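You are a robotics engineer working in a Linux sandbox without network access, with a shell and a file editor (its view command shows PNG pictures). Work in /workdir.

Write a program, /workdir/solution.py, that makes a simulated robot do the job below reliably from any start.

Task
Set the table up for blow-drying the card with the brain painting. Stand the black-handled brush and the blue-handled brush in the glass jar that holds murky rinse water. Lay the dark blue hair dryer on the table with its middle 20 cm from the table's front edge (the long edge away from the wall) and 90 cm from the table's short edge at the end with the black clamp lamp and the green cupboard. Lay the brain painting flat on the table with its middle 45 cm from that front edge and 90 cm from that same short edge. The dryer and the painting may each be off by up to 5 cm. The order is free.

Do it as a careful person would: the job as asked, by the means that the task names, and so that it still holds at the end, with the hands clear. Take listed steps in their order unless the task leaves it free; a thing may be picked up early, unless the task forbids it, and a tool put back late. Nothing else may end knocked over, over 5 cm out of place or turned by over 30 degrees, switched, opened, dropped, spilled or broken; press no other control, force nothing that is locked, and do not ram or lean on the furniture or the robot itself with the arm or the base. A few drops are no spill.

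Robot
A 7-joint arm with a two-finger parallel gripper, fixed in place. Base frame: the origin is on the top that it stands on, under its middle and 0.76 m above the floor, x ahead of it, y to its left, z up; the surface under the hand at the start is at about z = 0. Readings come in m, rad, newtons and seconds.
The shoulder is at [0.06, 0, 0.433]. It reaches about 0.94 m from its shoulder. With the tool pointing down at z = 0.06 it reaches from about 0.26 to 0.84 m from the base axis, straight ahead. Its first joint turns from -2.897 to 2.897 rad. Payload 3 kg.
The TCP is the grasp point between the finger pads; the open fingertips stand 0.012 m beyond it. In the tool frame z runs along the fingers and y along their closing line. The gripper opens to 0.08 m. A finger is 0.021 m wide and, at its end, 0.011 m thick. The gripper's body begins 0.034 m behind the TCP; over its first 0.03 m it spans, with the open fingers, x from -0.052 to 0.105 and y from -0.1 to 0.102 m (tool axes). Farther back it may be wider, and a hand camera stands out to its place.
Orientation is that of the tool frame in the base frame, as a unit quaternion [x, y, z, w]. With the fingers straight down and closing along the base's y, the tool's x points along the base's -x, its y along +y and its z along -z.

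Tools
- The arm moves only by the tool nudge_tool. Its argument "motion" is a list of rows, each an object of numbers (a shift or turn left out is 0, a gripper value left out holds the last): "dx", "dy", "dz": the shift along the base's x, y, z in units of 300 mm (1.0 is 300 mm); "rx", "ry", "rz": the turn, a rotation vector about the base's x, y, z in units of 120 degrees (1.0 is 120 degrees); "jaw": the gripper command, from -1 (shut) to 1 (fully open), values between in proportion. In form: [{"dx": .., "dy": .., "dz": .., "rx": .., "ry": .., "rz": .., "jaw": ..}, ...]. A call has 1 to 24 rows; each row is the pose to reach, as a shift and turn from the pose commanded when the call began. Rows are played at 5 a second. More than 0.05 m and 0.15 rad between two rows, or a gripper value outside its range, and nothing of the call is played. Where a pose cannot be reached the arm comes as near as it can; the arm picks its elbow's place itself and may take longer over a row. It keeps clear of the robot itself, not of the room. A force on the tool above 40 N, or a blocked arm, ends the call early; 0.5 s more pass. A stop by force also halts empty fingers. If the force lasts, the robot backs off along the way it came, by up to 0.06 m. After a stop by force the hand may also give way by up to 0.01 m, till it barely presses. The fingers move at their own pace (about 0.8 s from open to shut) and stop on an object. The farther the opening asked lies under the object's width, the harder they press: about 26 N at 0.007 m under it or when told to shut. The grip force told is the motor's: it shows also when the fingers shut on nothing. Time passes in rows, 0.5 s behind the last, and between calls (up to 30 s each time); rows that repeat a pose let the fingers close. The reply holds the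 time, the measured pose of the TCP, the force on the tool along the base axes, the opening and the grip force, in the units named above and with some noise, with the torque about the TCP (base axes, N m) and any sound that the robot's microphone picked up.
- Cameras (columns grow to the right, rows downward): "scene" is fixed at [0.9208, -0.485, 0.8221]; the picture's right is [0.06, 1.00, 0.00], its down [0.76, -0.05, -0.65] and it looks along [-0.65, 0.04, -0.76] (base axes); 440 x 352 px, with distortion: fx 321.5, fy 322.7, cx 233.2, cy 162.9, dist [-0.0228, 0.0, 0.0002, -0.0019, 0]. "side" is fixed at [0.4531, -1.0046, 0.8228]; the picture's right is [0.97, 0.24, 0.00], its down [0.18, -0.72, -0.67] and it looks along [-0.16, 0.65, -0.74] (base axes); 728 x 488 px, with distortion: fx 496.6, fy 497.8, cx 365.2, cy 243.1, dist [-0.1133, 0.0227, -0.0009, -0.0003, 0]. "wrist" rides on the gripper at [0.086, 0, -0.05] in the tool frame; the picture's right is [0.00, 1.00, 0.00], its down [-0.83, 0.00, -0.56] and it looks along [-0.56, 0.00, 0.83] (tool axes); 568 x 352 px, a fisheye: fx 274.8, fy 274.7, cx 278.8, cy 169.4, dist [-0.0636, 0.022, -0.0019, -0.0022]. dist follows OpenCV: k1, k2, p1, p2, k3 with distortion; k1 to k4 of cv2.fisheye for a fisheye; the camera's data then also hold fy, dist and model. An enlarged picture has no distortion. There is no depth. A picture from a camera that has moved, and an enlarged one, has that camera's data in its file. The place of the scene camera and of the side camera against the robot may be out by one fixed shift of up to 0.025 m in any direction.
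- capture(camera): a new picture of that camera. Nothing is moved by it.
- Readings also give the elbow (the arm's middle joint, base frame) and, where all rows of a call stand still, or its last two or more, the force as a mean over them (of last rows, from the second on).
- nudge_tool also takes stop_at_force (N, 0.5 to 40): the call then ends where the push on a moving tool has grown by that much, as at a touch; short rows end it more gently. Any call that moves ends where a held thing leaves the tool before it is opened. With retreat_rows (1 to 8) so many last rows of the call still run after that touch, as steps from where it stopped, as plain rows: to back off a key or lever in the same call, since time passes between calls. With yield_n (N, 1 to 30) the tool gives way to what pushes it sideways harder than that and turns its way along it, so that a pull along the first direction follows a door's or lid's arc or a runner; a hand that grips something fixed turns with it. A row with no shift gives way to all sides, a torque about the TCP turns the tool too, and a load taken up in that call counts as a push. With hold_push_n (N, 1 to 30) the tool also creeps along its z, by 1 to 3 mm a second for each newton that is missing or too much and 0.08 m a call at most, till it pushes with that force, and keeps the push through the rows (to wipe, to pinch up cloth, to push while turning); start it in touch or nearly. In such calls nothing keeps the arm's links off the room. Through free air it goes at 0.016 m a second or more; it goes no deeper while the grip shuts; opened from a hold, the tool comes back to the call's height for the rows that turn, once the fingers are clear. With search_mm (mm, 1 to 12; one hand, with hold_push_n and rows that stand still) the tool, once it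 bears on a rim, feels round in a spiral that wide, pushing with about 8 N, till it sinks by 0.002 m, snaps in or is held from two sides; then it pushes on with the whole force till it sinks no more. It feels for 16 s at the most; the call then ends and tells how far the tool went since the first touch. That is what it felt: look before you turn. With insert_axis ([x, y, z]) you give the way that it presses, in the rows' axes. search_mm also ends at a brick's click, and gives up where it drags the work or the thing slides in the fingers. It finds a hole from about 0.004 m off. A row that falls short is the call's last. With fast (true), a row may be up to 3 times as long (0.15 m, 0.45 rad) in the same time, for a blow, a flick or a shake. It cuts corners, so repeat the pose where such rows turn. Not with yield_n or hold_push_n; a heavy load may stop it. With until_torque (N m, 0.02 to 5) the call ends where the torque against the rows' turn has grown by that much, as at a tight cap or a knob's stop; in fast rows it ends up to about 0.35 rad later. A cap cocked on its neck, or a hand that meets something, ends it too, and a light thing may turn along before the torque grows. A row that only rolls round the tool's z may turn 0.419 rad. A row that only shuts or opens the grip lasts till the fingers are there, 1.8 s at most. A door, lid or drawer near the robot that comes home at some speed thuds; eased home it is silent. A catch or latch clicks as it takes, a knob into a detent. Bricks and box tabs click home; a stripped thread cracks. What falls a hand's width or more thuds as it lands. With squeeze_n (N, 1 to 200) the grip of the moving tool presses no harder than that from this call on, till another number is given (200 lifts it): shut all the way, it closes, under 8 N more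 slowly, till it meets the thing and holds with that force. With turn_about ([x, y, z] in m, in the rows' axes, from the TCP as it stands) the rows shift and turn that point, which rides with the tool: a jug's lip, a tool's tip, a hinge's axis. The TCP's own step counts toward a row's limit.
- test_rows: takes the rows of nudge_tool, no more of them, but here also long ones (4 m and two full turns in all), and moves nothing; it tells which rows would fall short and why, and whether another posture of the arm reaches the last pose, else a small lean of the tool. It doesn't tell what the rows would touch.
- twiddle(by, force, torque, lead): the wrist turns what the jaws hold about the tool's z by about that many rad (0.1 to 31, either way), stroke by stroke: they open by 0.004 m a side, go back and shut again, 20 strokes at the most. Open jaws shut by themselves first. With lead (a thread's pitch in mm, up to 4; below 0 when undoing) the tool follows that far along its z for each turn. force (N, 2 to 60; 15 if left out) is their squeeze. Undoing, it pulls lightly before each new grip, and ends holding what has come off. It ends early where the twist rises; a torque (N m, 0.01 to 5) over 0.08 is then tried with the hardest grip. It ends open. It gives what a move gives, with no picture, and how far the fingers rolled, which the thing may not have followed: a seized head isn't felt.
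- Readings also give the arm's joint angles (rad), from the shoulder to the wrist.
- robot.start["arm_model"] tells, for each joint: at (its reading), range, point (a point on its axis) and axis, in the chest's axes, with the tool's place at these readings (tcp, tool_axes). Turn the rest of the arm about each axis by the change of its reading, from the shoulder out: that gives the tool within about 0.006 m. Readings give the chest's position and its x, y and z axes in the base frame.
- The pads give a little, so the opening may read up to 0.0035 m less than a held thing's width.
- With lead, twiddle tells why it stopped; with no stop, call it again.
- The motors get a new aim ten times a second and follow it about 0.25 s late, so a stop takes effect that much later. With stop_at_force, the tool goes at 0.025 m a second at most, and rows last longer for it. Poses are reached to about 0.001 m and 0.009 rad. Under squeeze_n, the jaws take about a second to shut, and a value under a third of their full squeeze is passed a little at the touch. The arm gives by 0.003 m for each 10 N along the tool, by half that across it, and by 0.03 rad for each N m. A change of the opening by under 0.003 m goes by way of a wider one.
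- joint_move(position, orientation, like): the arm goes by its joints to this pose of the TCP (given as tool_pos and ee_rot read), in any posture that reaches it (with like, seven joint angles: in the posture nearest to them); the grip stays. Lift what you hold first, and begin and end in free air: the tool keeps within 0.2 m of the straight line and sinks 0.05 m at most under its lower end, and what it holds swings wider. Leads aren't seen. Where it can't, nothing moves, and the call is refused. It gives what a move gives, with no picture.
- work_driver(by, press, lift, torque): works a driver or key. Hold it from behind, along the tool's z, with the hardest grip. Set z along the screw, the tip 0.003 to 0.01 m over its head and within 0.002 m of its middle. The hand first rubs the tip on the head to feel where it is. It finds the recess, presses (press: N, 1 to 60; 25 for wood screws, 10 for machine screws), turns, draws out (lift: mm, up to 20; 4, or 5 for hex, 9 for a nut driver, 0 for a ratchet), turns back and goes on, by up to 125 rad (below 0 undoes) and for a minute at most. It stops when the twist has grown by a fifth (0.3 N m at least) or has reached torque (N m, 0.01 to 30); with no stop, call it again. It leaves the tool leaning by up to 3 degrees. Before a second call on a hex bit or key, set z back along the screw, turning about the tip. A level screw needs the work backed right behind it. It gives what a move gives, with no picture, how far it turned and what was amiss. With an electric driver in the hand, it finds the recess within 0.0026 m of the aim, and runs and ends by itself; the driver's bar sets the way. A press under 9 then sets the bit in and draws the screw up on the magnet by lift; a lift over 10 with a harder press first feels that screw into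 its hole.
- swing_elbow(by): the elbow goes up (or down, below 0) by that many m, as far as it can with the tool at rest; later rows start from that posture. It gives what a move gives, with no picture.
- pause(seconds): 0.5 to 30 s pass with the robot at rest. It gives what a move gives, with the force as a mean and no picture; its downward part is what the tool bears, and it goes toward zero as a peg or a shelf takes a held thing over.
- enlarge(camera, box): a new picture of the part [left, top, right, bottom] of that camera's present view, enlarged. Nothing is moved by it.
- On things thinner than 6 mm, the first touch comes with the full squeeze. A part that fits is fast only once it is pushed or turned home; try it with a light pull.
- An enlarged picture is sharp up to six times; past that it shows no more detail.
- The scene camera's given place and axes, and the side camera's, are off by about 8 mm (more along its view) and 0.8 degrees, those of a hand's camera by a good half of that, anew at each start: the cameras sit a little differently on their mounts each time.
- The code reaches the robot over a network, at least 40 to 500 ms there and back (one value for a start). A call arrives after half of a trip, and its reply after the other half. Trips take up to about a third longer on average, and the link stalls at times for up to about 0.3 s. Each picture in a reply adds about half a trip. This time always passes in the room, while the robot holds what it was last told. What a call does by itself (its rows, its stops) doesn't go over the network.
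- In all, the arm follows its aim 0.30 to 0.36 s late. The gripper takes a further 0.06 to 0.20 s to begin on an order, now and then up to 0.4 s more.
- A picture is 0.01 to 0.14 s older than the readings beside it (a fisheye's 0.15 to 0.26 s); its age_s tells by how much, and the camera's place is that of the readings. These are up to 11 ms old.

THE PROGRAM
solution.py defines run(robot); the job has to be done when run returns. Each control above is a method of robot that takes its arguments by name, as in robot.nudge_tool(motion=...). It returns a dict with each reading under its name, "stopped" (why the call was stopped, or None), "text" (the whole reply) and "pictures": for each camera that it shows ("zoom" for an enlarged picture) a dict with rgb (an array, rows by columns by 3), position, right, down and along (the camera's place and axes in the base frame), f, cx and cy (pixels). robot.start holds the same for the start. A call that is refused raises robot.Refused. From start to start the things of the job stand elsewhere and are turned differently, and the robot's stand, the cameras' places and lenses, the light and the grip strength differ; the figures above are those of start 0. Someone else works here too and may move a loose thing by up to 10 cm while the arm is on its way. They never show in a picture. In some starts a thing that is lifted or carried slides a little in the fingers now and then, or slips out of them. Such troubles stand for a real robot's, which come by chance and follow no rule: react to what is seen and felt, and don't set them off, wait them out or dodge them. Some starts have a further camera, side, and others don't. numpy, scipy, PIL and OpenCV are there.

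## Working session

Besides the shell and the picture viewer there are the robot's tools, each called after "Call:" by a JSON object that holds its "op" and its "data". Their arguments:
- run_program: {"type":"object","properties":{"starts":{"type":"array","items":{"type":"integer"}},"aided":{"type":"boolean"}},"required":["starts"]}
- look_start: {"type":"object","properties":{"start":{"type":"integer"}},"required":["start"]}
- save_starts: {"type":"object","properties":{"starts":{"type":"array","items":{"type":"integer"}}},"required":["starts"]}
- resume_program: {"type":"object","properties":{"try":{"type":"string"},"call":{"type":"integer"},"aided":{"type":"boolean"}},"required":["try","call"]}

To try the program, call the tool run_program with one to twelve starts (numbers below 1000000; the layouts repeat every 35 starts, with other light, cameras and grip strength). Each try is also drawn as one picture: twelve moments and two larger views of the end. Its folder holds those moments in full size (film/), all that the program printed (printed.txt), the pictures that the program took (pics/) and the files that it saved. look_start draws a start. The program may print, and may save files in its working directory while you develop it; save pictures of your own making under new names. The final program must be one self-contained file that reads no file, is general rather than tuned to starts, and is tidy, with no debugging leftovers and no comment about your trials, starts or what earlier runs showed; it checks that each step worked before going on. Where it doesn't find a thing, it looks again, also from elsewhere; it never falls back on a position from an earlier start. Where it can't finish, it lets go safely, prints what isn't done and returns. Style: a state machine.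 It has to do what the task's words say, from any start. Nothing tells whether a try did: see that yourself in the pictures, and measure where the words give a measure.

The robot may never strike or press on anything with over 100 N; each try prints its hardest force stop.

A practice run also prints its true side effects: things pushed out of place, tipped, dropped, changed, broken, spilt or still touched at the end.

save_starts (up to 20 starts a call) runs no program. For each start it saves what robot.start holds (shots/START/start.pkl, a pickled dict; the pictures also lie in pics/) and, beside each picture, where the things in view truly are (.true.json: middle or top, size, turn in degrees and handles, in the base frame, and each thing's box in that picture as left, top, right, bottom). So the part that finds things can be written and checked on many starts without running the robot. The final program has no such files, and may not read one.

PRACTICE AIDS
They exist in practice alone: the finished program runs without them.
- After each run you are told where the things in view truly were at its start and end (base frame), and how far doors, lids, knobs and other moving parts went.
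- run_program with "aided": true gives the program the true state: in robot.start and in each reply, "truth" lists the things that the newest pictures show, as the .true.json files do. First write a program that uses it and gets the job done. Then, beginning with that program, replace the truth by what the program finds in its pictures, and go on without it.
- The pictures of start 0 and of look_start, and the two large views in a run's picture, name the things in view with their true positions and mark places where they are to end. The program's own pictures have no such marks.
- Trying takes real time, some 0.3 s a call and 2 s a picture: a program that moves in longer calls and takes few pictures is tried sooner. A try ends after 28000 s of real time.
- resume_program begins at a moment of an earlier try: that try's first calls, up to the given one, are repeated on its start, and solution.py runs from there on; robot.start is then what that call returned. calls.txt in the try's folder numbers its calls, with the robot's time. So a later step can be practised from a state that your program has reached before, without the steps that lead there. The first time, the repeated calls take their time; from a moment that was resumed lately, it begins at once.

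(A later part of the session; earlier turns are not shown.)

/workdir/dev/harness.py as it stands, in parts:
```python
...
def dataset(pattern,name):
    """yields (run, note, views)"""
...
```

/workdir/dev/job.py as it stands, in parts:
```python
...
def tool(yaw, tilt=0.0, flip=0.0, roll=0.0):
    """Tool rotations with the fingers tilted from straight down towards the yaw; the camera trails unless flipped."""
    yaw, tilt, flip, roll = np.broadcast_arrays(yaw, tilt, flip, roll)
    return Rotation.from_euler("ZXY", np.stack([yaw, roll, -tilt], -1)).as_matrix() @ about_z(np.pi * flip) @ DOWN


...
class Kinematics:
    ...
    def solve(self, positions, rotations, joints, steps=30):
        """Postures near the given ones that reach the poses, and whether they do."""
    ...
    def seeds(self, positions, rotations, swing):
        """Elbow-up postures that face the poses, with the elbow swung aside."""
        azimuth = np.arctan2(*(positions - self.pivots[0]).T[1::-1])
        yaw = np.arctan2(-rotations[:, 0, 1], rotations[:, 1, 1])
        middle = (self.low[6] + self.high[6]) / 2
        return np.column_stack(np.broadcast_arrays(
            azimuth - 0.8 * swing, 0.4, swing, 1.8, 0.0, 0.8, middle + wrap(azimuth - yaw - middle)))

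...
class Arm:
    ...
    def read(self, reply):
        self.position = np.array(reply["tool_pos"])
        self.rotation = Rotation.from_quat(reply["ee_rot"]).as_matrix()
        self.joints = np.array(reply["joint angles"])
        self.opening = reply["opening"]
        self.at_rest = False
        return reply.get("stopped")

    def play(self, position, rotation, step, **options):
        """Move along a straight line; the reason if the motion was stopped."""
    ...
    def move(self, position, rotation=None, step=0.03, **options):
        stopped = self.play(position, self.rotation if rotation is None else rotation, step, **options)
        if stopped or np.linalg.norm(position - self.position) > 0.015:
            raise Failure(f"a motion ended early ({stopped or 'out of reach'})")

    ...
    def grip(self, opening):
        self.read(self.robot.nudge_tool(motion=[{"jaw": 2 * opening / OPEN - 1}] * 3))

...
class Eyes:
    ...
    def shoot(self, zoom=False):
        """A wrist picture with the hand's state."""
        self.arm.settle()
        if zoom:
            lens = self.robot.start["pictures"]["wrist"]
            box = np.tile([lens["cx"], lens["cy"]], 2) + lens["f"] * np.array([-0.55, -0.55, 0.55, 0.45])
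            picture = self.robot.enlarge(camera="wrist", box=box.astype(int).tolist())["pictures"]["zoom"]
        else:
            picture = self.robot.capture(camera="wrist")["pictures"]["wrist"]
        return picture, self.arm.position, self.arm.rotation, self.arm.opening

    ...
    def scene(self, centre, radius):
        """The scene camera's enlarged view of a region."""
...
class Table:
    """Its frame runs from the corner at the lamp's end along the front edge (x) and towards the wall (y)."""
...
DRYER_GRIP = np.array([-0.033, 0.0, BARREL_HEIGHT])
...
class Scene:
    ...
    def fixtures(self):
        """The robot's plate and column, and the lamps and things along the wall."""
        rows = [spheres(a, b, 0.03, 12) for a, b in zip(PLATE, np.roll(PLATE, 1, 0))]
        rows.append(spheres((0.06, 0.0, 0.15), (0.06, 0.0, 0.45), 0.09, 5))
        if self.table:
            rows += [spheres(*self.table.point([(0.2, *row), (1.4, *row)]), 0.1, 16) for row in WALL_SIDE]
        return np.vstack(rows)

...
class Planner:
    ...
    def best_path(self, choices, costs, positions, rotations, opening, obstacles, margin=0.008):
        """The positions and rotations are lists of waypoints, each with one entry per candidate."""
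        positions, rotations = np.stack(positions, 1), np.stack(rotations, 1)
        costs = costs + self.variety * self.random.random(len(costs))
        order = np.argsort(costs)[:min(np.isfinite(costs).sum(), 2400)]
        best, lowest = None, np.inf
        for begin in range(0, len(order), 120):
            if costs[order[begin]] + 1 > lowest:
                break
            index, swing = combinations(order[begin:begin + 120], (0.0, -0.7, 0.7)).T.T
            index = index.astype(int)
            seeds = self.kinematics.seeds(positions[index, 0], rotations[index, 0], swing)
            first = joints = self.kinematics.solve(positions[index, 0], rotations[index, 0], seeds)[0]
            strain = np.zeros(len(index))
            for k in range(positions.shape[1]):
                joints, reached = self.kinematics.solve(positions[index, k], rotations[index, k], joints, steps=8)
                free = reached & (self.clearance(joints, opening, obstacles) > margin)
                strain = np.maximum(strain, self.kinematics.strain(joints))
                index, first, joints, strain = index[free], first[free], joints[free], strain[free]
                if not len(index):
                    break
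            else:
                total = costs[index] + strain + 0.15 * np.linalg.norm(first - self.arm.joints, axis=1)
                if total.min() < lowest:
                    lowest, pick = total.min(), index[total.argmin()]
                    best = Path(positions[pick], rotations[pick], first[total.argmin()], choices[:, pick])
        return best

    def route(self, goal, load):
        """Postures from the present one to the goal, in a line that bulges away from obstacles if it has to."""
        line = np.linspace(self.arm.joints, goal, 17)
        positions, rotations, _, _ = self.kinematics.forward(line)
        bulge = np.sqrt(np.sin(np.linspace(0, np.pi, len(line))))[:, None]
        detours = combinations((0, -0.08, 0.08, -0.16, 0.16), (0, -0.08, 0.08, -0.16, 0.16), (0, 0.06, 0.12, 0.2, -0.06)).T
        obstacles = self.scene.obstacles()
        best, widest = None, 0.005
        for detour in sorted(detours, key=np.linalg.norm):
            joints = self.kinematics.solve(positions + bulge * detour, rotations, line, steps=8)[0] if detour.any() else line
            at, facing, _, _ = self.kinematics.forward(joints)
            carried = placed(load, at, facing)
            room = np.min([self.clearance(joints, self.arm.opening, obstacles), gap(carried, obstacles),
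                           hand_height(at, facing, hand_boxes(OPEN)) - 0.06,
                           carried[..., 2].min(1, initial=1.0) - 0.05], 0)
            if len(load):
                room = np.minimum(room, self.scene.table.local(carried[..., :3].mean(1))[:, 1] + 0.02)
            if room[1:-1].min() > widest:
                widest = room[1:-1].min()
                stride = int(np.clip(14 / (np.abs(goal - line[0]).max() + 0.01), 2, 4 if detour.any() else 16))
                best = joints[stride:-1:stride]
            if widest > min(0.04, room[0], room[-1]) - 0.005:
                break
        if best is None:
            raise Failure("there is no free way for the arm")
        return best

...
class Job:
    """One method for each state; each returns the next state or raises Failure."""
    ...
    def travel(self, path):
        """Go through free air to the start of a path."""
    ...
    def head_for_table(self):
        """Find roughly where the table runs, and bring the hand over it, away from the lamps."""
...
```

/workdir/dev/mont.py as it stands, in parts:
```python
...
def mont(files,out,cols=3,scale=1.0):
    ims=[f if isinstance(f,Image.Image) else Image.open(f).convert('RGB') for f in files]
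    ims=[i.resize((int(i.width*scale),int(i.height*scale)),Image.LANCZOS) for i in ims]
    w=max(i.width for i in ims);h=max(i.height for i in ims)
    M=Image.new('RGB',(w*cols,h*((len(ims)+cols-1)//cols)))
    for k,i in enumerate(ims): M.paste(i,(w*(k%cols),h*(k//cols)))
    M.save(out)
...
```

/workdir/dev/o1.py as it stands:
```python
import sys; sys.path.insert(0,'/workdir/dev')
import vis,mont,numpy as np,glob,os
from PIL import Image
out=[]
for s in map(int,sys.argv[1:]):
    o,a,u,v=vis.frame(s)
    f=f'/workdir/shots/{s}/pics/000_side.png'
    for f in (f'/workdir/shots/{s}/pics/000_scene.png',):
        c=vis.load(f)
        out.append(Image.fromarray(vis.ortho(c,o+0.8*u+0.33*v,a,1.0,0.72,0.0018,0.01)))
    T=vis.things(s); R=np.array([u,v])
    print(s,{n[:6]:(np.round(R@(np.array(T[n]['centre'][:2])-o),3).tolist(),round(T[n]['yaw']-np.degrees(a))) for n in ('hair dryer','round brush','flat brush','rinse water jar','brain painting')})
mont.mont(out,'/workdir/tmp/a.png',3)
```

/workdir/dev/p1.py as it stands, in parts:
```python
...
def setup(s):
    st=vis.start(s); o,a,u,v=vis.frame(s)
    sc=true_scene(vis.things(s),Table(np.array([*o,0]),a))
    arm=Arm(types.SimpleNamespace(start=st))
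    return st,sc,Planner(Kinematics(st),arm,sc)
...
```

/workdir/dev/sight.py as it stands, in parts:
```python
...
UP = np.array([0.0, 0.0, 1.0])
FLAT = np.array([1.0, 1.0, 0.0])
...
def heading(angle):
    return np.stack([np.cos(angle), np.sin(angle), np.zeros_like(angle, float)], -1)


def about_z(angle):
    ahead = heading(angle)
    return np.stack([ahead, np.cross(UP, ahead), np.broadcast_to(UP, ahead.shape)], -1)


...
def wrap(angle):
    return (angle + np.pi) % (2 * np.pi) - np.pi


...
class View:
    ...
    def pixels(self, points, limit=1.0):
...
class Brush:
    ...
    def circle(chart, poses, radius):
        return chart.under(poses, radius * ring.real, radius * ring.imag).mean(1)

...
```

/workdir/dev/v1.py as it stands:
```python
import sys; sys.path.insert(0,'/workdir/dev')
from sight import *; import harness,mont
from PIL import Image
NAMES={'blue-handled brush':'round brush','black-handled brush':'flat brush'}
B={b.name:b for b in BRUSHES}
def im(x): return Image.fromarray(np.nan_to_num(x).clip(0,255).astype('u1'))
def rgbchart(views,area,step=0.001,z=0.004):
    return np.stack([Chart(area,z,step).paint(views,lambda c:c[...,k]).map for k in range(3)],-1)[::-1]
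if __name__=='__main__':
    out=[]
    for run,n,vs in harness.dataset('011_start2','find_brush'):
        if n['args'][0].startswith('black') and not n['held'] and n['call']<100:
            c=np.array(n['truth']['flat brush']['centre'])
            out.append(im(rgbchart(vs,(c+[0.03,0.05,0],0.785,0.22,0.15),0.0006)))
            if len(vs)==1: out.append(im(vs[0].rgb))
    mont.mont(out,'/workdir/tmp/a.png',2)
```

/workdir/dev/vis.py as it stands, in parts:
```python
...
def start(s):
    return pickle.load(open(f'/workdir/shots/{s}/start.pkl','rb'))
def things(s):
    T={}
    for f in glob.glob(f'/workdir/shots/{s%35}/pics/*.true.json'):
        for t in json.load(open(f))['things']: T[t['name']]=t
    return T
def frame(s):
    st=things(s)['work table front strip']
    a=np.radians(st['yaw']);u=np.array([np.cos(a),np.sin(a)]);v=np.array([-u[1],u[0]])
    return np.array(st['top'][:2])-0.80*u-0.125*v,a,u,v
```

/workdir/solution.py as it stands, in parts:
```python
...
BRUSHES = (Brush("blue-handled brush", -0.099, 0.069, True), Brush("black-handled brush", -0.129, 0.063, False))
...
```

View /workdir/tmp/a.png

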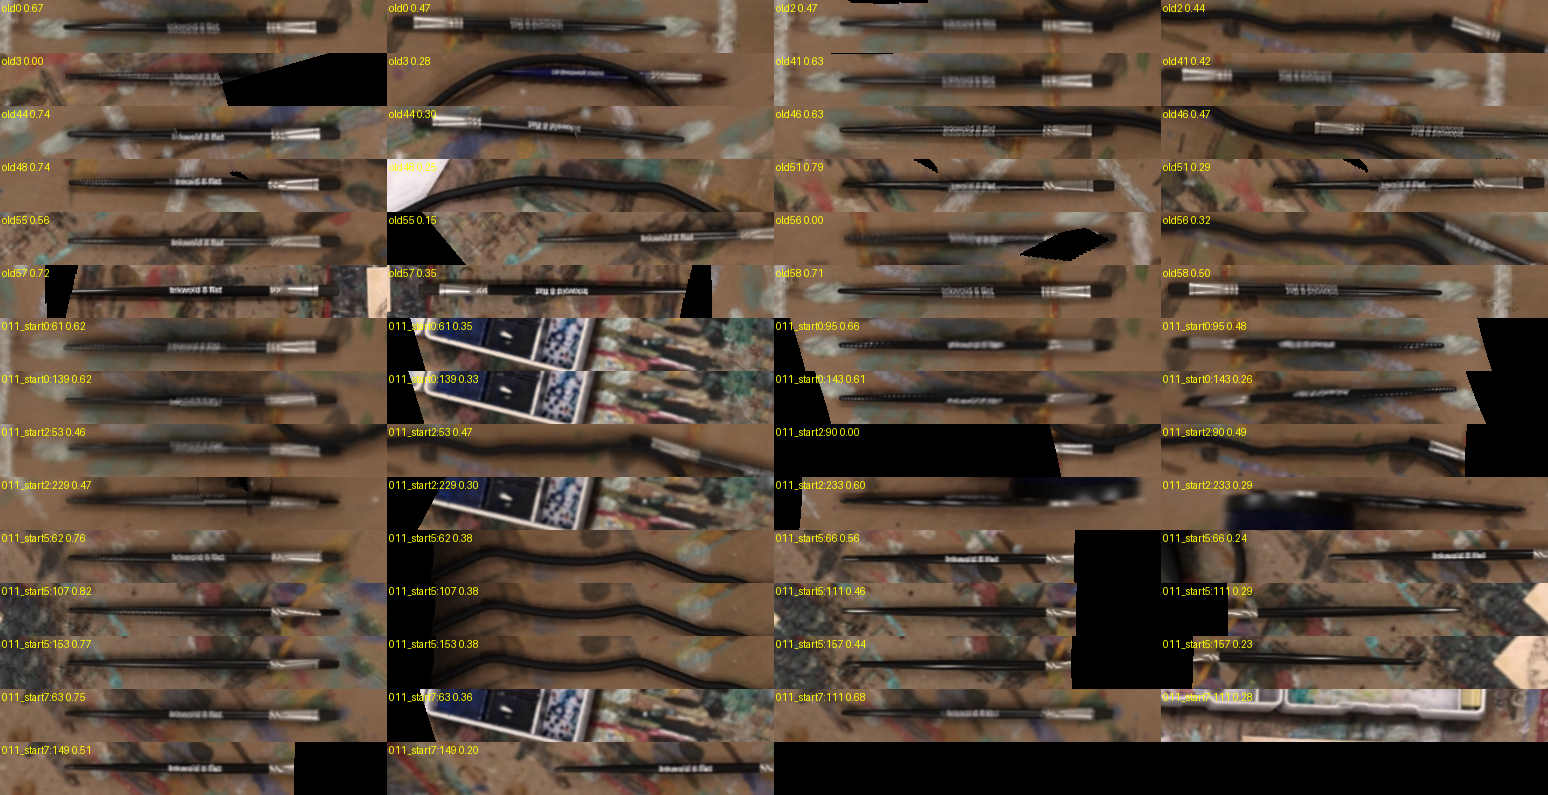

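```bash
cd /workdir/dev; sed -i "s/T\[n\]\['yaw'\]/T[n].get('yaw',0)/" o1.py; python3 o1.py 5 30 31 3 21 22
```

```text
5 {'hair d': ([0.921, 0.447], 221), 'round ': ([0.975, 0.206], 140), 'flat b': ([0.654, 0.332], 225), 'rinse ': ([0.401, 0.148], -90), 'brain ': ([0.767, 0.565], 45)}
30 {'hair d': ([0.941, 0.418], 92), 'round ': ([0.927, 0.08], -116), 'flat b': ([0.712, 0.331], -51), 'rinse ': ([0.678, 0.09], -53), 'brain ': ([0.767, 0.565], 45)}
31 {'hair d': ([0.965, 0.442], 8), 'round ': ([0.935, 0.16], 76), 'flat b': ([0.653, 0.295], -118), 'rinse ': ([0.44, 0.213], -41), 'brain ': ([0.767, 0.565], 45)}
3 {'hair d': ([0.969, 0.363], -85), 'round ': ([0.801, 0.1], 151), 'flat b': ([0.631, 0.404], 164), 'rinse ': ([0.531, 0.058], -116), 'brain ': ([0.767, 0.565], 45)}
21 {'hair d': ([0.711, 0.446], -7), 'round ': ([0.787, 0.04], 37), 'flat b': ([0.773, 0.272], -190), 'rinse ': ([0.6, 0.068], -128), 'brain ': ([0.767, 0.566], -45)}
22 {'hair d': ([0.947, 0.484], 79), 'round ': ([0.9, 0.127], -134), 'flat b': ([0.734, 0.396], 89), 'rinse ': ([0.669, 0.155], -63), 'brain ': ([0.767, 0.565], 45)}
```

View /workdir/tmp/a.png

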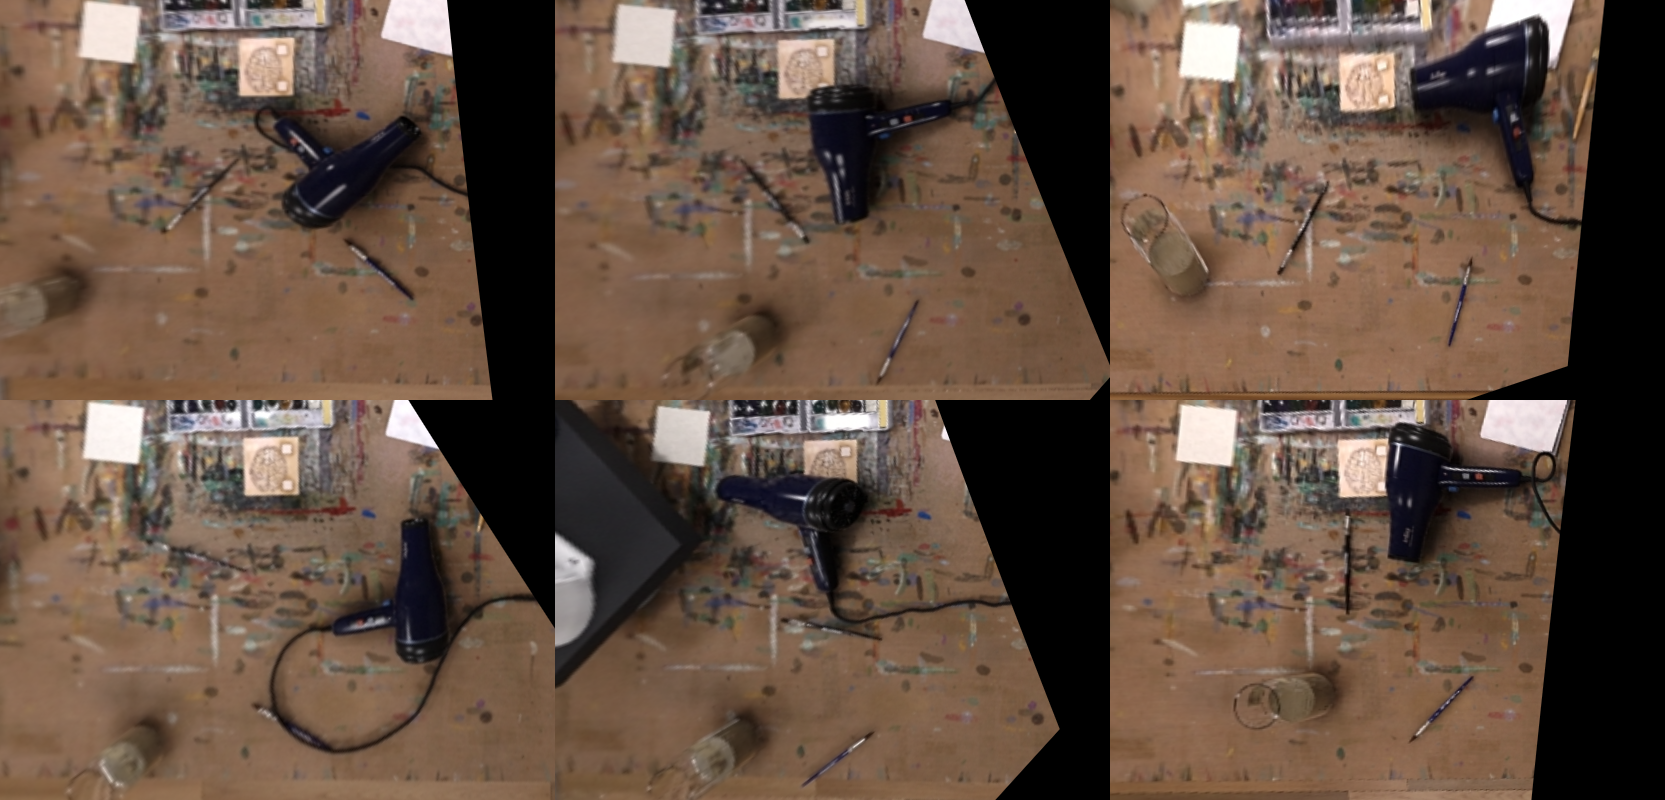

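```bash
cd /workdir/dev; cat > r1.py <<'E'
from p1 import *
st,sc,P=setup(0); K=P.kinematics
print(K.pivots, K.tcp)
for lean in (-10,0,5,10,15,20,30,45):
    r=np.arange(0.65,0.95,0.004); pos=K.pivots[0]*FLAT+r[:,None]*heading(np.array(0.5))+0.013*UP
    R=np.tile(tool(0.5,np.radians(lean)),(len(r),1,1))
    j,ok=K.solve(pos,R,K.seeds(pos,R,0.0),60)
    print(lean,r[ok].max(),j[ok][-1], j[ok][-4])
for s in range(35):
    st,sc,P=setup(s); K=P.kinematics
    o=[]
    for b,seen in sc.lying.items():
        d=lambda x:np.linalg.norm((seen.place+x*heading(seen.yaw)-K.pivots[0])*FLAT)
        if d(b.butt+0.036)>0.7: o.append('%s grip %.3f fer %.3f ang %d'%(b.name[:4],d(b.butt+0.036),d(0.01),np.degrees(abs(wrap(seen.yaw-np.arctan2(*(seen.place-K.pivots[0])[1::-1]))))))
    w=sc.dryer.place+about_z(sc.dryer.yaw)@DRYER_GRIP
    print(s,o,'dryer %.3f'%np.linalg.norm((w-K.pivots[0])*FLAT))
E
python3 r1.py
```

```text
[[ 0.06  0.    0.43]
 [ 0.06  0.    0.43]
 [ 0.06  0.02  0.75]
 [ 0.05 -0.06  0.75]
 [-0.01 -0.39  0.55]
 [-0.01 -0.39  0.55]
 [-0.03 -0.48  0.44]] [-0.03 -0.48  0.34]
-10 0.7420000000000001 [ 0.5   1.6   0.    0.47 -0.    1.25 -0.  ] [ 0.5   1.41  0.    0.82 -0.    1.09 -0.  ]
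0 0.7740000000000001 [ 0.5   1.56  0.    0.57 -0.    1.01 -0.  ] [ 0.5   1.42  0.    0.84 -0.    0.88 -0.  ]
5 0.7900000000000001 [ 0.5   1.62  0.    0.48 -0.    0.95 -0.  ] [ 0.5   1.44  0.    0.82 -0.    0.79 -0.  ]
10 0.8020000000000002 [ 0.5   1.57  0.    0.6  -0.    0.8  -0.  ] [ 0.5   1.44  0.    0.85 -0.    0.68 -0.  ]
15 0.8140000000000002 [ 0.5   1.59  0.    0.6  -0.    0.69 -0.  ] [ 0.5   1.46  0.    0.85 -0.    0.57 -0.  ]
20 0.8260000000000002 [ 0.5   1.67  0.    0.49 -0.    0.64 -0.  ] [ 0.5   1.49  0.    0.82 -0.    0.48 -0.  ]
30 0.8380000000000002 [ 0.5   1.64  0.    0.62 -0.    0.36 -0.  ] [ 0.5   1.52  0.    0.85 -0.    0.25 -0.  ]
45 0.8380000000000002 [ 0.5   1.66  0.    0.72 -0.   -0.03 -0.  ] [ 0.5   1.58  0.    0.9  -0.   -0.12 -0.  ]
0 ['blue grip 0.730 fer 0.688 ang 124'] dryer 0.564
1 [] dryer 0.669
2 ['blue grip 0.728 fer 0.663 ang 153'] dryer 0.356
3 ['blue grip 0.747 fer 0.674 ang 179'] dryer 0.845
4 [] dryer 0.791
5 ['blue grip 0.861 fer 0.794 ang 156'] dryer 0.800
6 ['blue grip 0.734 fer 0.763 ang 64'] dryer 0.670
7 [] dryer 0.822
8 ['blue grip 0.731 fer 0.791 ang 33'] dryer 0.641
9 [] dryer 0.701
10 [] dryer 0.751
11 [] dryer 0.708
12 [] dryer 0.631
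13 [] dryer 0.666
14 ['blue grip 0.704 fer 0.640 ang 150'] dryer 0.785
15 [] dryer 0.744
16 [] dryer 0.515
17 [] dryer 0.825
18 ['blue grip 0.816 fer 0.887 ang 12'] dryer 0.685
19 [] dryer 0.672
20 ['blue grip 0.732 fer 0.776 ang 51'] dryer 0.858
21 [] dryer 0.337
22 ['blue grip 0.792 fer 0.766 ang 108'] dryer 0.679
23 [] dryer 0.854
24 ['blue grip 0.722 fer 0.682 ang 122'] dryer 0.835
25 ['blue grip 0.806 fer 0.879 ang 2'] dryer 0.755
26 [] dryer 0.640
27 ['blue grip 0.734 fer 0.661 ang 176'] dryer 0.783
28 [] dryer 0.749
29 ['blue grip 0.766 fer 0.804 ang 57'] dryer 0.694
30 ['blue grip 0.820 fer 0.820 ang 88'] dryer 0.681
31 ['blue grip 0.802 fer 0.792 ang 95'] dryer 0.733
32 [] dryer 0.697
33 ['blue grip 0.717 fer 0.644 ang 177'] dryer 0.663
34 [] dryer 0.725
```

```bash
cd /workdir/dev; python3 -c "
import vis
T=vis.things(30)
for n in ('round brush','flat brush','hair dryer','rinse water jar'): print(T[n])
"; grep -h -A12 "GRASP_BRUSH black" ../runs/011_start0/log.txt | head -40
```

```text
{'name': 'round brush', 'centre': [0.323, -0.776, 0.004], 'size': [0.168, 0.008, 0.008], 'yaw': -161.0, 'tilt': 0, 'foot_top_z': [0.0, 0.008], 'box': [121, 198, 155, 235]}
{'name': 'flat brush', 'centre': [0.349, -0.446, 0.004], 'size': [0.192, 0.008, 0.008], 'yaw': -96.0, 'tilt': 0, 'foot_top_z': [0.0, 0.008], 'box': [223, 179, 286, 195]}
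{'name': 'hair dryer', 'centre': [0.572, -0.546, 0.046], 'size': [0.217, 0.234, 0.092], 'yaw': 47.0, 'tilt': 0, 'foot_top_z': [0.0, 0.092], 'handles': [[0.637, -0.522, 0.023]], 'box': [223, 208, 317, 322]}
{'name': 'rinse water jar', 'centre': [0.154, -0.592, 0.053], 'size': [0.08, 0.08, 0.105], 'yaw': -98.0, 'tilt': 0, 'foot_top_z': [0.0, 0.105], 'box': [169, 125, 198, 167]}
[ 92   159] GRASP_BRUSH black-handled brush [0.    0.314 0.262 0.028]
[ 95   165]    find_brush black 1 score 0.66  err [-2  2  0] 0.8s
[ 96   168]    grip -0.35 -> 0.0262
[ 99   178]    stop: nudge_tool stopped in row 7: the force on the tool passed its limit at 40 N (the readings are from after the stop); the commanded pose is now the measured one [0.3153, -0.4998, 0.0147] [-0.5, -0.1, -0.2]
[100   180]    grip -1.00 -> 0.0002
[100   180] PRINT GRASP_BRUSH: the fingers have not closed on the black-handled brush
[100   180] RECOVER  
[101   183]    grip -0.35 -> 0.0259
[104   190]    grip 1.00 -> 0.0800
[104   190] SURVEY  
[132   226]    find_dryer  10 score 0.57  err [-5 -7  0] 1.0s
[132   226]    find_card  10 score 0.80  err [1 3] 0.8s
[132   226]    find_jar  10 score 0.73  err [-1 -1] 1.5s
--
[139   240] GRASP_BRUSH black-handled brush [0.    0.314 0.262 0.045]
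[143   253]    find_brush black 1 score 0.61  err [-3  3  0] 0.4s
[144   256]    grip -0.35 -> 0.0260
[147   266]    stop: nudge_tool stopped in row 7: the force on the tool changed by as much as was asked; the commanded pose now lies on the row's line, as far along as the tool got [0.3279, -0.512, 0.0147] [0.8, 0.2, 0.7]
[148   268]    grip -1.00 -> 0.0043
[149   270] STAND_BRUSH black-handled brush 
[154   278]    find_brush black 1 score 0.21 NONE  0.3s
[154   278]    hold: seen-believed tip None true-believed mid [-2.  0.  1.] true-seen None open 0.0043
[154   278]    find_jar  1 score 0.40  err [1 1] 0.1s
[157   286]    find_brush black 1 score 0.30 NONE  0.4s
[157   286]    hold: seen-believed tip None true-believed mid [-3. -0.  1.] true-seen None open 0.0043
[157   286]    find_jar  1 score 0.10 NONE  0.1s
[158   289]    grip -0.35 -> 0.0265
```

```bash
cd /workdir/dev; cat > x_grasp.py <<'E'
import sys; sys.path.insert(0,'/workdir/dev')
from job import *
import vis,pickle
def run(robot):
    np.set_printoptions(precision=4,suppress=True)
    job=Job(robot); arm=job.arm; P=job.planner; K=P.kinematics
    def truth():
        T={t['name']:t for t in robot.capture(camera='scene')['truth']}
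        return T
    T={t['name']:t for t in robot.start['truth']}
    st=T['work table front strip']; a=np.radians(st['yaw'])
    job.scene.table=Table(np.array(st['top'])*FLAT-about_z(a)@[.8,.125,0],a)
    job.head_for_table()
    b=BRUSHES[0]
    trials=[(0,12,0,0.0),(0,18,0,0.0),(0,24,0,0.0),(0,18,0,-0.03),(0,18,0,0.03),(20,0,0,0.0),(30,0,0,0.0),(25,0,45,0.0),(25,0,60,0.0),(20,10,30,0.0),(18,0,0,-0.063),(25,0,0,-0.063),(18,0,0,-0.045),(-15,0,0,-0.045)]
    if robot.start['pictures']['scene']['f']>0 and 'flat' in MODE: b=BRUSHES[1]
    for tilt,roll,skew,x in trials:
        t=truth()['round brush']; y=np.radians(t['yaw']); o=np.array(t['centre'])*FLAT-(b.tip+b.butt)/2*heading(y)
        op=0.02 if skew==0 else 0.045
        flip=np.array([0,1]); R=tool(y+np.radians(skew),np.radians(tilt),flip,np.radians(roll))
        corners=np.array([(x_,y_,0.013) for x_ in(-.008,.008) for y_ in(-op/2-0.009,op/2+0.009)])
        low=(corners@R[0].T)[:,2].min()
        spot=o+x*heading(y)
        # pad's low corner over the brush
        c=np.array([(x_,0,0.010) for x_ in(-.006,.006)])@R[0].T
        c=c[c[:,2].argmin()] if tilt else c.mean(0)
        g=spot-c*FLAT-low*UP
        path=P.best_path(flip[None].astype(float),np.zeros(2),[np.tile(g+r*UP,(2,1)) for r in(0.06,0.0)],[R]*2,op,job.scene.fixtures(),margin=-0.01)
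        if path is None: print(tilt,roll,skew,x,'no path'); continue
        try:
            job.travel(replace(path,positions=path.positions+0.06*UP))
            arm.grip(op); arm.move(path.positions[0]); arm.move(g+0.008*UP)
            arm.play(g-0.004*UP,arm.rotation,0.0015,stop_at_force=3); z=arm.position[2]
            if roll:
                arm.grip(0.011); arm.play(arm.position-0.005*UP,arm.rotation,0.0012,stop_at_force=3)
            z2=arm.position[2]
            r=robot.nudge_tool(motion=[{'jaw':-1}]*3); arm.read(r); o1=arm.opening; p=arm.position
            arm.move(p+0.04*UP,step=0.01); t2=truth()['round brush']
            print(tilt,roll,skew,x,'plan z %.4f touch %.4f %.4f closed z %.4f F'%(g[2],z,z2,p[2]),r['force'],'open %.4f %.4f'%(o1,arm.opening),'brush z',t2['centre'][2],'tilt',t2['tilt'],'dyaw',t2['yaw']-t['yaw'],flush=True)
            arm.play(p+0.001*UP,arm.rotation,0.008,stop_at_force=3); arm.grip(0.03); arm.move(p+0.12*UP)
        except Failure as e:
            print(tilt,roll,skew,x,e); arm.grip(0.03); arm.play(arm.position+0.1*UP,arm.rotation,0.02)
MODE=''
E
cp x_grasp.py ../solution.py
```

```text
(no output)
```

Call:
{"op": "run_program", "data": {"starts": [1], "aided": true}}

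```text
start 1: the program ran to its end; ended at 199 s after 115 calls; force stops 0; side effects: none; picture: runs/012_start1/film.png
truly, at the start (base frame, m): flat brush middle [0.261, -0.404, 0.004], turned -92.0 degrees; rinse water jar middle [0.016, -0.469, 0.053], turned -43.0 degrees; round brush middle [0.198, -0.628, 0.004], turned -36.0 degrees; hair dryer middle [0.52, -0.44, 0.046], turned 133.0 degrees; work table front strip top [0.265, -0.654, 0.0], turned -45.0 degrees; brain painting middle [0.553, -0.32, 0.001]; paint-stained table middle top [0.438, -0.368, 0.0], turned -45.0 degrees; black lamp head middle [0.442, -0.039, 0.422], turned to -0.0 degrees (shut -25.0, open 40.0); dryer filter lid middle [0.392, -0.407, 0.047], turned to -0.0 degrees (shut 0.0, open 110.0); white lamp head middle [0.846, -0.311, 0.442], turned to -0.0 degrees (shut -25.0, open 40.0); cool shot button middle [0.49, -0.426, 0.031], slid to -0.0 (shut 0.0, open 0.004); indigo paint pan middle [0.516, -0.128, 0.008], turned -43.0 degrees; violet paint pan middle [0.534, -0.145, 0.008], turned -43.0 degrees; sap green paint pan middle [0.552, -0.161, 0.008], turned -43.0 degrees
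truly, at the end (base frame, m): flat brush middle [0.261, -0.404, 0.004], turned -92.0 degrees; rinse water jar middle [0.016, -0.469, 0.053], turned -43.0 degrees; round brush middle [0.218, -0.686, 0.004], turned -1.0 degrees; hair dryer middle [0.52, -0.44, 0.046], turned 133.0 degrees; work table front strip top [0.265, -0.654, 0.0], turned -45.0 degrees; brain painting middle [0.553, -0.32, 0.001]; paint-stained table middle top [0.438, -0.368, 0.0], turned -45.0 degrees; dryer filter lid middle [0.392, -0.407, 0.047], turned to -0.0 degrees (shut 0.0, open 110.0); cool shot button middle [0.49, -0.426, 0.031], slid to -0.0 (shut 0.0, open 0.004)
truly, parts that move: black lamp head turns from -25 (shut) to 40 (open) degrees: -0 at the start, -0 to -0 on the way, -0 at the end; dryer filter lid turns from 0 (shut) to 110 (open) degrees: -0 at the start, -0 to -0 on the way, -0 at the end; white lamp head turns from -25 (shut) to 40 (open) degrees: -0 at the start, -0 to -0 on the way, -0 at the end; cool shot button slides from 0 (shut) to 4 (open) mm: -0 at the start, -0 to -0 on the way, -0 at the end
0 12 0 0.0 plan z 0.0167 touch 0.0163 0.0152 closed z 0.0152 F [-0.5, 0.9, 0.0] open 0.0064 0.0064 brush z 0.045 tilt 10 dyaw 0.0
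0 18 0 0.0 there is no free way for the arm
0 24 0 0.0 there is no free way for the arm
0 18 0 -0.03 plan z 0.0182 touch 0.0178 0.0168 closed z 0.0186 F [-0.4, -0.4, 4.9] open 0.0000 0.0000 brush z 0.004 tilt 36 dyaw 0.0
0 18 0 0.03 there is no free way for the arm
20 0 0 0.0 plan z 0.0150 touch 0.0149 0.0149 closed z 0.0149 F [-0.1, -0.4, 0.6] open 0.0065 0.0065 brush z 0.044 tilt 37 dyaw 0.0
30 0 0 0.0 there is no free way for the arm
25 0 45 0.0 plan z 0.0152 touch 0.0153 0.0153 closed z 0.0226 F [-0.1, 1.2, 13.4] open 0.0002 0.0002 brush z 0.004 tilt 0 dyaw 31.0
25 0 60 0.0 there is no free way for the arm
20 10 30 0.0 plan z 0.0202 touch 0.0202 0.0194 closed z 0.0223 F [-0.9, -0.2, 5.8] open 0.0000 0.0000 brush z 0.004 tilt 18 dyaw 2.0
18 0 0 -0.063 there is no free way for the arm
25 0 0 -0.063 plan z 0.0152 touch 0.0154 0.0154 closed z 0.0154 F [-0.6, -0.3, 1.1] open 0.0047 0.0047 brush z 0.044 tilt 18 dyaw 0.0
18 0 0 -0.045 there is no free way for the arm
-15 0 0 -0.045 plan z 0.0146 touch 0.0145 0.0145 closed z 0.0145 F [-0.6, -0.1, 0.1] open 0.0001 0.0001 brush z 0.004 tilt 72 dyaw 2.0
```

```bash
cd /workdir/dev; python3 - <<'E'
import re
s=open('job.py').read()
s=s.replace("            if widest > min(0.04, room[0], room[-1]) - 0.005:\n","            if best is not None and widest > min(0.04, room[0], room[-1]) - 0.005:\n")
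s=s.replace("(0.0, -0.7, 0.7)).T.T","(0.0, -0.7, 0.7))")
open('job.py','w').write(s)
E
cat > x_drag.py <<'E'
import sys; sys.path.insert(0,'/workdir/dev')
from job import *
import vis,pickle
def run(robot):
    np.set_printoptions(precision=4,suppress=True)
    job=Job(robot); arm=job.arm; P=job.planner; K=P.kinematics
    def truth():
        T={t['name']:t for t in robot.capture(camera='scene')['truth']}
        return T
    T={t['name']:t for t in robot.start['truth']}
    st=T['work table front strip']; a=np.radians(st['yaw'])
    job.scene.table=Table(np.array(st['top'])*FLAT-about_z(a)@[.8,.125,0],a)
    job.head_for_table()
    b=BRUSHES[0]
    trials=[(0,18,0.0,.007),(0,21,0.0,.007),(0,24,0.0,.007),(0,18,0.03,.007),(0,21,0.03,.006),(10,18,0.0,.007),(20,12,0.0,.007),(0,21,0.0,.0085),(0,15,0.0,0),(0,18,0.0,0),(-15,0,-0.045,0),(15,0,-0.045,0)]
    for tilt,roll,x,close in trials:
        t=truth()['round brush']; y=np.radians(t['yaw']); o=np.array(t['centre'])*FLAT-(b.tip+b.butt)/2*heading(y)
        op=0.02
        out=heading(y+np.pi/2); sg=np.sign(out@o); 
        flip=np.array([0,1]); R=tool(y,np.radians(tilt),flip,np.radians(roll))
        if R[0][:,2]@out*sg<0: R=tool(y,np.radians(tilt),flip,-np.radians(roll))
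        corners=np.array([(x_,y_,0.013) for x_ in(-.008,.008) for y_ in(-op/2-0.008,op/2+0.008)])
        low=(corners@R[0].T)[:,2].min()
        spot=o+x*heading(y)
        c=np.array([(x_,0,0.011) for x_ in(-.006,.006)])@R[0].T
        c=c[c[:,2].argmin()] if tilt else c.mean(0)
        g=spot-c*FLAT-low*UP
        path=P.best_path(flip[None].astype(float),np.zeros(2),[np.tile(g+r*UP,(2,1)) for r in(0.12,0.06,0.0)],[R]*3,op,job.scene.fixtures(),margin=-0.01)
        if path is None: print(tilt,roll,x,'no path'); continue
        try:
            job.travel(path)
            arm.grip(op); arm.move(g+0.008*UP); e=arm.position-g-0.008*UP
            arm.play(g-0.004*UP,arm.rotation,0.0015,stop_at_force=3); z=arm.position[2]
            arm.grip(close or 0.011); arm.play(arm.position-0.005*UP,arm.rotation,0.0012,stop_at_force=3)
            z2=arm.position[2]; p=arm.position
            if close:
                arm.move(p-0.03*sg*out*(1 if np.linalg.norm(o)>0.72 else -1)+0.0005*UP,step=0.008)
            else:
                arm.grip(0); arm.move(p+0.03*UP,step=0.01)
            t2=truth()['round brush']
            print(tilt,roll,x,close,'r %.3f'%np.linalg.norm(spot-K.pivots[0]*FLAT),'err',e,'plan z %.4f touch %.4f %.4f end z %.4f'%(g[2],z,z2,arm.position[2]),'open %.4f'%(arm.opening),'moved',np.subtract(t2['centre'],t['centre']),'dyaw',t2['yaw']-t['yaw'],'q4',arm.joints[3],flush=True)
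            if not close: arm.play(p+0.001*UP,arm.rotation,0.008,stop_at_force=3)
            arm.grip(0.02); arm.move(arm.position+0.12*UP)
        except Failure as e:
            print(tilt,roll,x,e,arm.position-g); arm.grip(0.03); arm.play(arm.position+0.1*UP,arm.rotation,0.02)
E
cp x_drag.py ../solution.py
```

```text
(no output)
```

Call:
{"op": "run_program", "data": {"starts": [30], "aided": true}}

```text
start 30: the program ran to its end; ended at 225 s after 142 calls; force stops 0; side effects: none; picture: runs/013_start30/film.png
truly, at the start (base frame, m): flat brush middle [0.349, -0.446, 0.004], turned -96.0 degrees; rinse water jar middle [0.154, -0.592, 0.053], turned -98.0 degrees; round brush middle [0.323, -0.776, 0.004], turned -161.0 degrees; hair dryer middle [0.572, -0.546, 0.046], turned 47.0 degrees; work table front strip top [0.265, -0.654, 0.0], turned -45.0 degrees; brain painting middle [0.553, -0.32, 0.001]; paint-stained table middle top [0.439, -0.368, 0.0], turned -45.0 degrees; black lamp head middle [0.442, -0.039, 0.422], turned to -0.0 degrees (shut -25.0, open 40.0); indigo paint pan middle [0.516, -0.128, 0.008], turned -43.0 degrees; blank card middle [0.392, -0.074, 0.0]; violet paint pan middle [0.534, -0.144, 0.008], turned -43.0 degrees; sap green paint pan middle [0.552, -0.161, 0.008], turned -43.0 degrees; speckled paint box middle [0.561, -0.165, 0.009], turned -43.0 degrees; burnt sienna paint pan middle [0.57, -0.178, 0.008], turned -43.0 degrees; cobalt blue paint pan middle [0.54, -0.102, 0.008], turned -43.0 degrees; lamp black paint pan middle [0.588, -0.195, 0.008], turned -43.0 degrees
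truly, at the end (base frame, m): flat brush middle [0.349, -0.446, 0.004], turned -96.0 degrees; rinse water jar middle [0.14, -0.576, 0.053], turned -84.0 degrees; round brush middle [0.293, -0.682, 0.004], turned -159.0 degrees; hair dryer middle [0.572, -0.546, 0.046], turned 47.0 degrees; work table front strip top [0.265, -0.654, 0.0], turned -45.0 degrees; brain painting middle [0.553, -0.32, 0.001]; paint-stained table middle top [0.439, -0.368, 0.0], turned -45.0 degrees; cool shot button middle [0.584, -0.514, 0.031], slid to -0.0 (shut 0.0, open 0.004); dryer speed switch middle [0.619, -0.515, 0.045], slid to -0.0 (shut 0.0, open 0.016); dryer heat switch middle [0.636, -0.525, 0.041], slid to 0.016 (shut 0.0, open 0.016); dryer filter lid middle [0.596, -0.415, 0.047], turned to -0.0 degrees (shut 0.0, open 110.0)
truly, parts that move: black lamp head turns from -25 (shut) to 40 (open) degrees: -0 at the start, -0 to -0 on the way, -0 at the end; cool shot button slides from 0 (shut) to 4 (open) mm: -0 at the start, -0 to -0 on the way, -0 at the end; dryer speed switch slides from 0 (shut) to 16 (open) mm: -0 at the start, -0 to -0 on the way, -0 at the end; dryer heat switch slides from 0 (shut) to 16 (open) mm: 16 at the start, 16 to 16 on the way, 16 at the end; dryer filter lid turns from 0 (shut) to 110 (open) degrees: -0 at the start, -0 to -0 on the way, -0 at the end
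0 18 0.0 0.007 r 0.819 err [-0.0005  0.001   0.001 ] plan z 0.0179 touch 0.0182 0.0162 end z 0.0171 open 0.0069 moved [-0.01   0.027  0.   ] dyaw 0.0 q4 1.098
0 21 0.0 0.007 r 0.791 err [-0.0001  0.0004 -0.0001] plan z 0.0186 touch 0.0188 0.0167 end z 0.0174 open 0.0072 moved [-0.007  0.02   0.   ] dyaw 0.0 q4 1.351
0 24 0.0 0.007 r 0.770 err [-0.0006  0.0008  0.0002] plan z 0.0192 touch 0.0198 0.0193 end z 0.0193 open 0.0068 moved [0. 0. 0.] dyaw 0.0 q4 1.496
0 18 0.03 0.007 r 0.771 err [-0.0002  0.001  -0.0005] plan z 0.0179 touch 0.0181 0.0162 end z 0.0174 open 0.0080 moved [-0.006  0.023  0.   ] dyaw -1.0 q4 1.421
0 21 0.03 0.006 r 0.750 err [-0.0011  0.0001 -0.001 ] plan z 0.0186 touch 0.0189 0.0171 end z 0.0168 open 0.0061 moved [-0.004  0.014  0.   ] dyaw 0.0 q4 1.559
10 18 0.0 0.007 r 0.735 err [-0.0005 -0.0001  0.0016] plan z 0.0191 touch 0.0193 0.0177 end z 0.0195 open 0.0061 moved [-0.009  0.026  0.   ] dyaw 1.0 q4 1.606
20 12 0.0 0.007 r 0.708 err [-0.0002 -0.0006 -0.0012] plan z 0.0184 touch 0.0187 0.0183 end z 0.0193 open 0.0070 moved [-0.011  0.027  0.001] dyaw 0.0 q4 1.637
0 21 0.0 0.0085 r 0.678 err [-0.0006  0.0012 -0.0001] plan z 0.0186 touch 0.0190 0.0169 end z 0.0172 open 0.0082 moved [ 0.011 -0.031  0.   ] dyaw 1.0 q4 1.616
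0 15 0.0 0 r 0.711 err [-0.0021 -0.0004  0.0007] plan z 0.0172 touch 0.0173 0.0159 end z 0.0451 open 0.0059 moved [ 0.    -0.001  0.029] dyaw 0.0 q4 1.6
0 18 0.0 0 r 0.711 err [ 0.0016 -0.0006 -0.0011] plan z 0.0179 touch 0.0179 0.0166 end z 0.0470 open 0.0001 moved [ 0.003 -0.008  0.   ] dyaw 1.0 q4 1.637
-15 0 -0.045 0 r 0.719 err [ 0.0008 -0.0001 -0.0005] plan z 0.0146 touch 0.0143 0.0143 end z 0.0440 open 0.0052 moved [0.001 0.    0.029] dyaw 0.0 q4 1.286
15 0 -0.045 0 r 0.719 err [-0.0014  0.0001  0.0007] plan z 0.0146 touch 0.0144 0.0143 end z 0.0437 open 0.0060 moved [-0.001  0.     0.03 ] dyaw 0.0 q4 1.288
```

```bash
cd /workdir/dev; cat > h1.py <<'E'
from v1 import *
out=[]
for k,(run,n,vs) in enumerate(harness.dataset(sys.argv[1],'hold')):
    v=vs[0]; p,R=n['hand']; name,tip,d=n['hold']; b=B[name]
    x=np.nan_to_num(v.rgb).clip(0,255).astype('u1').copy()
    for q in v.pixels(np.array([p,p+R@tip,p+R@(tip-b.length*d),n['jar']+0.105*UP])): cv2.circle(x,tuple(int(a) for a in q),4,(0,255,0),1)
    cv2.putText(x,'%s:%d'%(run[4:],n['call']),(3,14),0,0.5,(255,255,0))
    out.append(Image.fromarray(x))
mont.mont(out[:16],'/workdir/tmp/a.png',4,0.95)
E
python3 h1.py '011*'
```

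```text
(no output)
```

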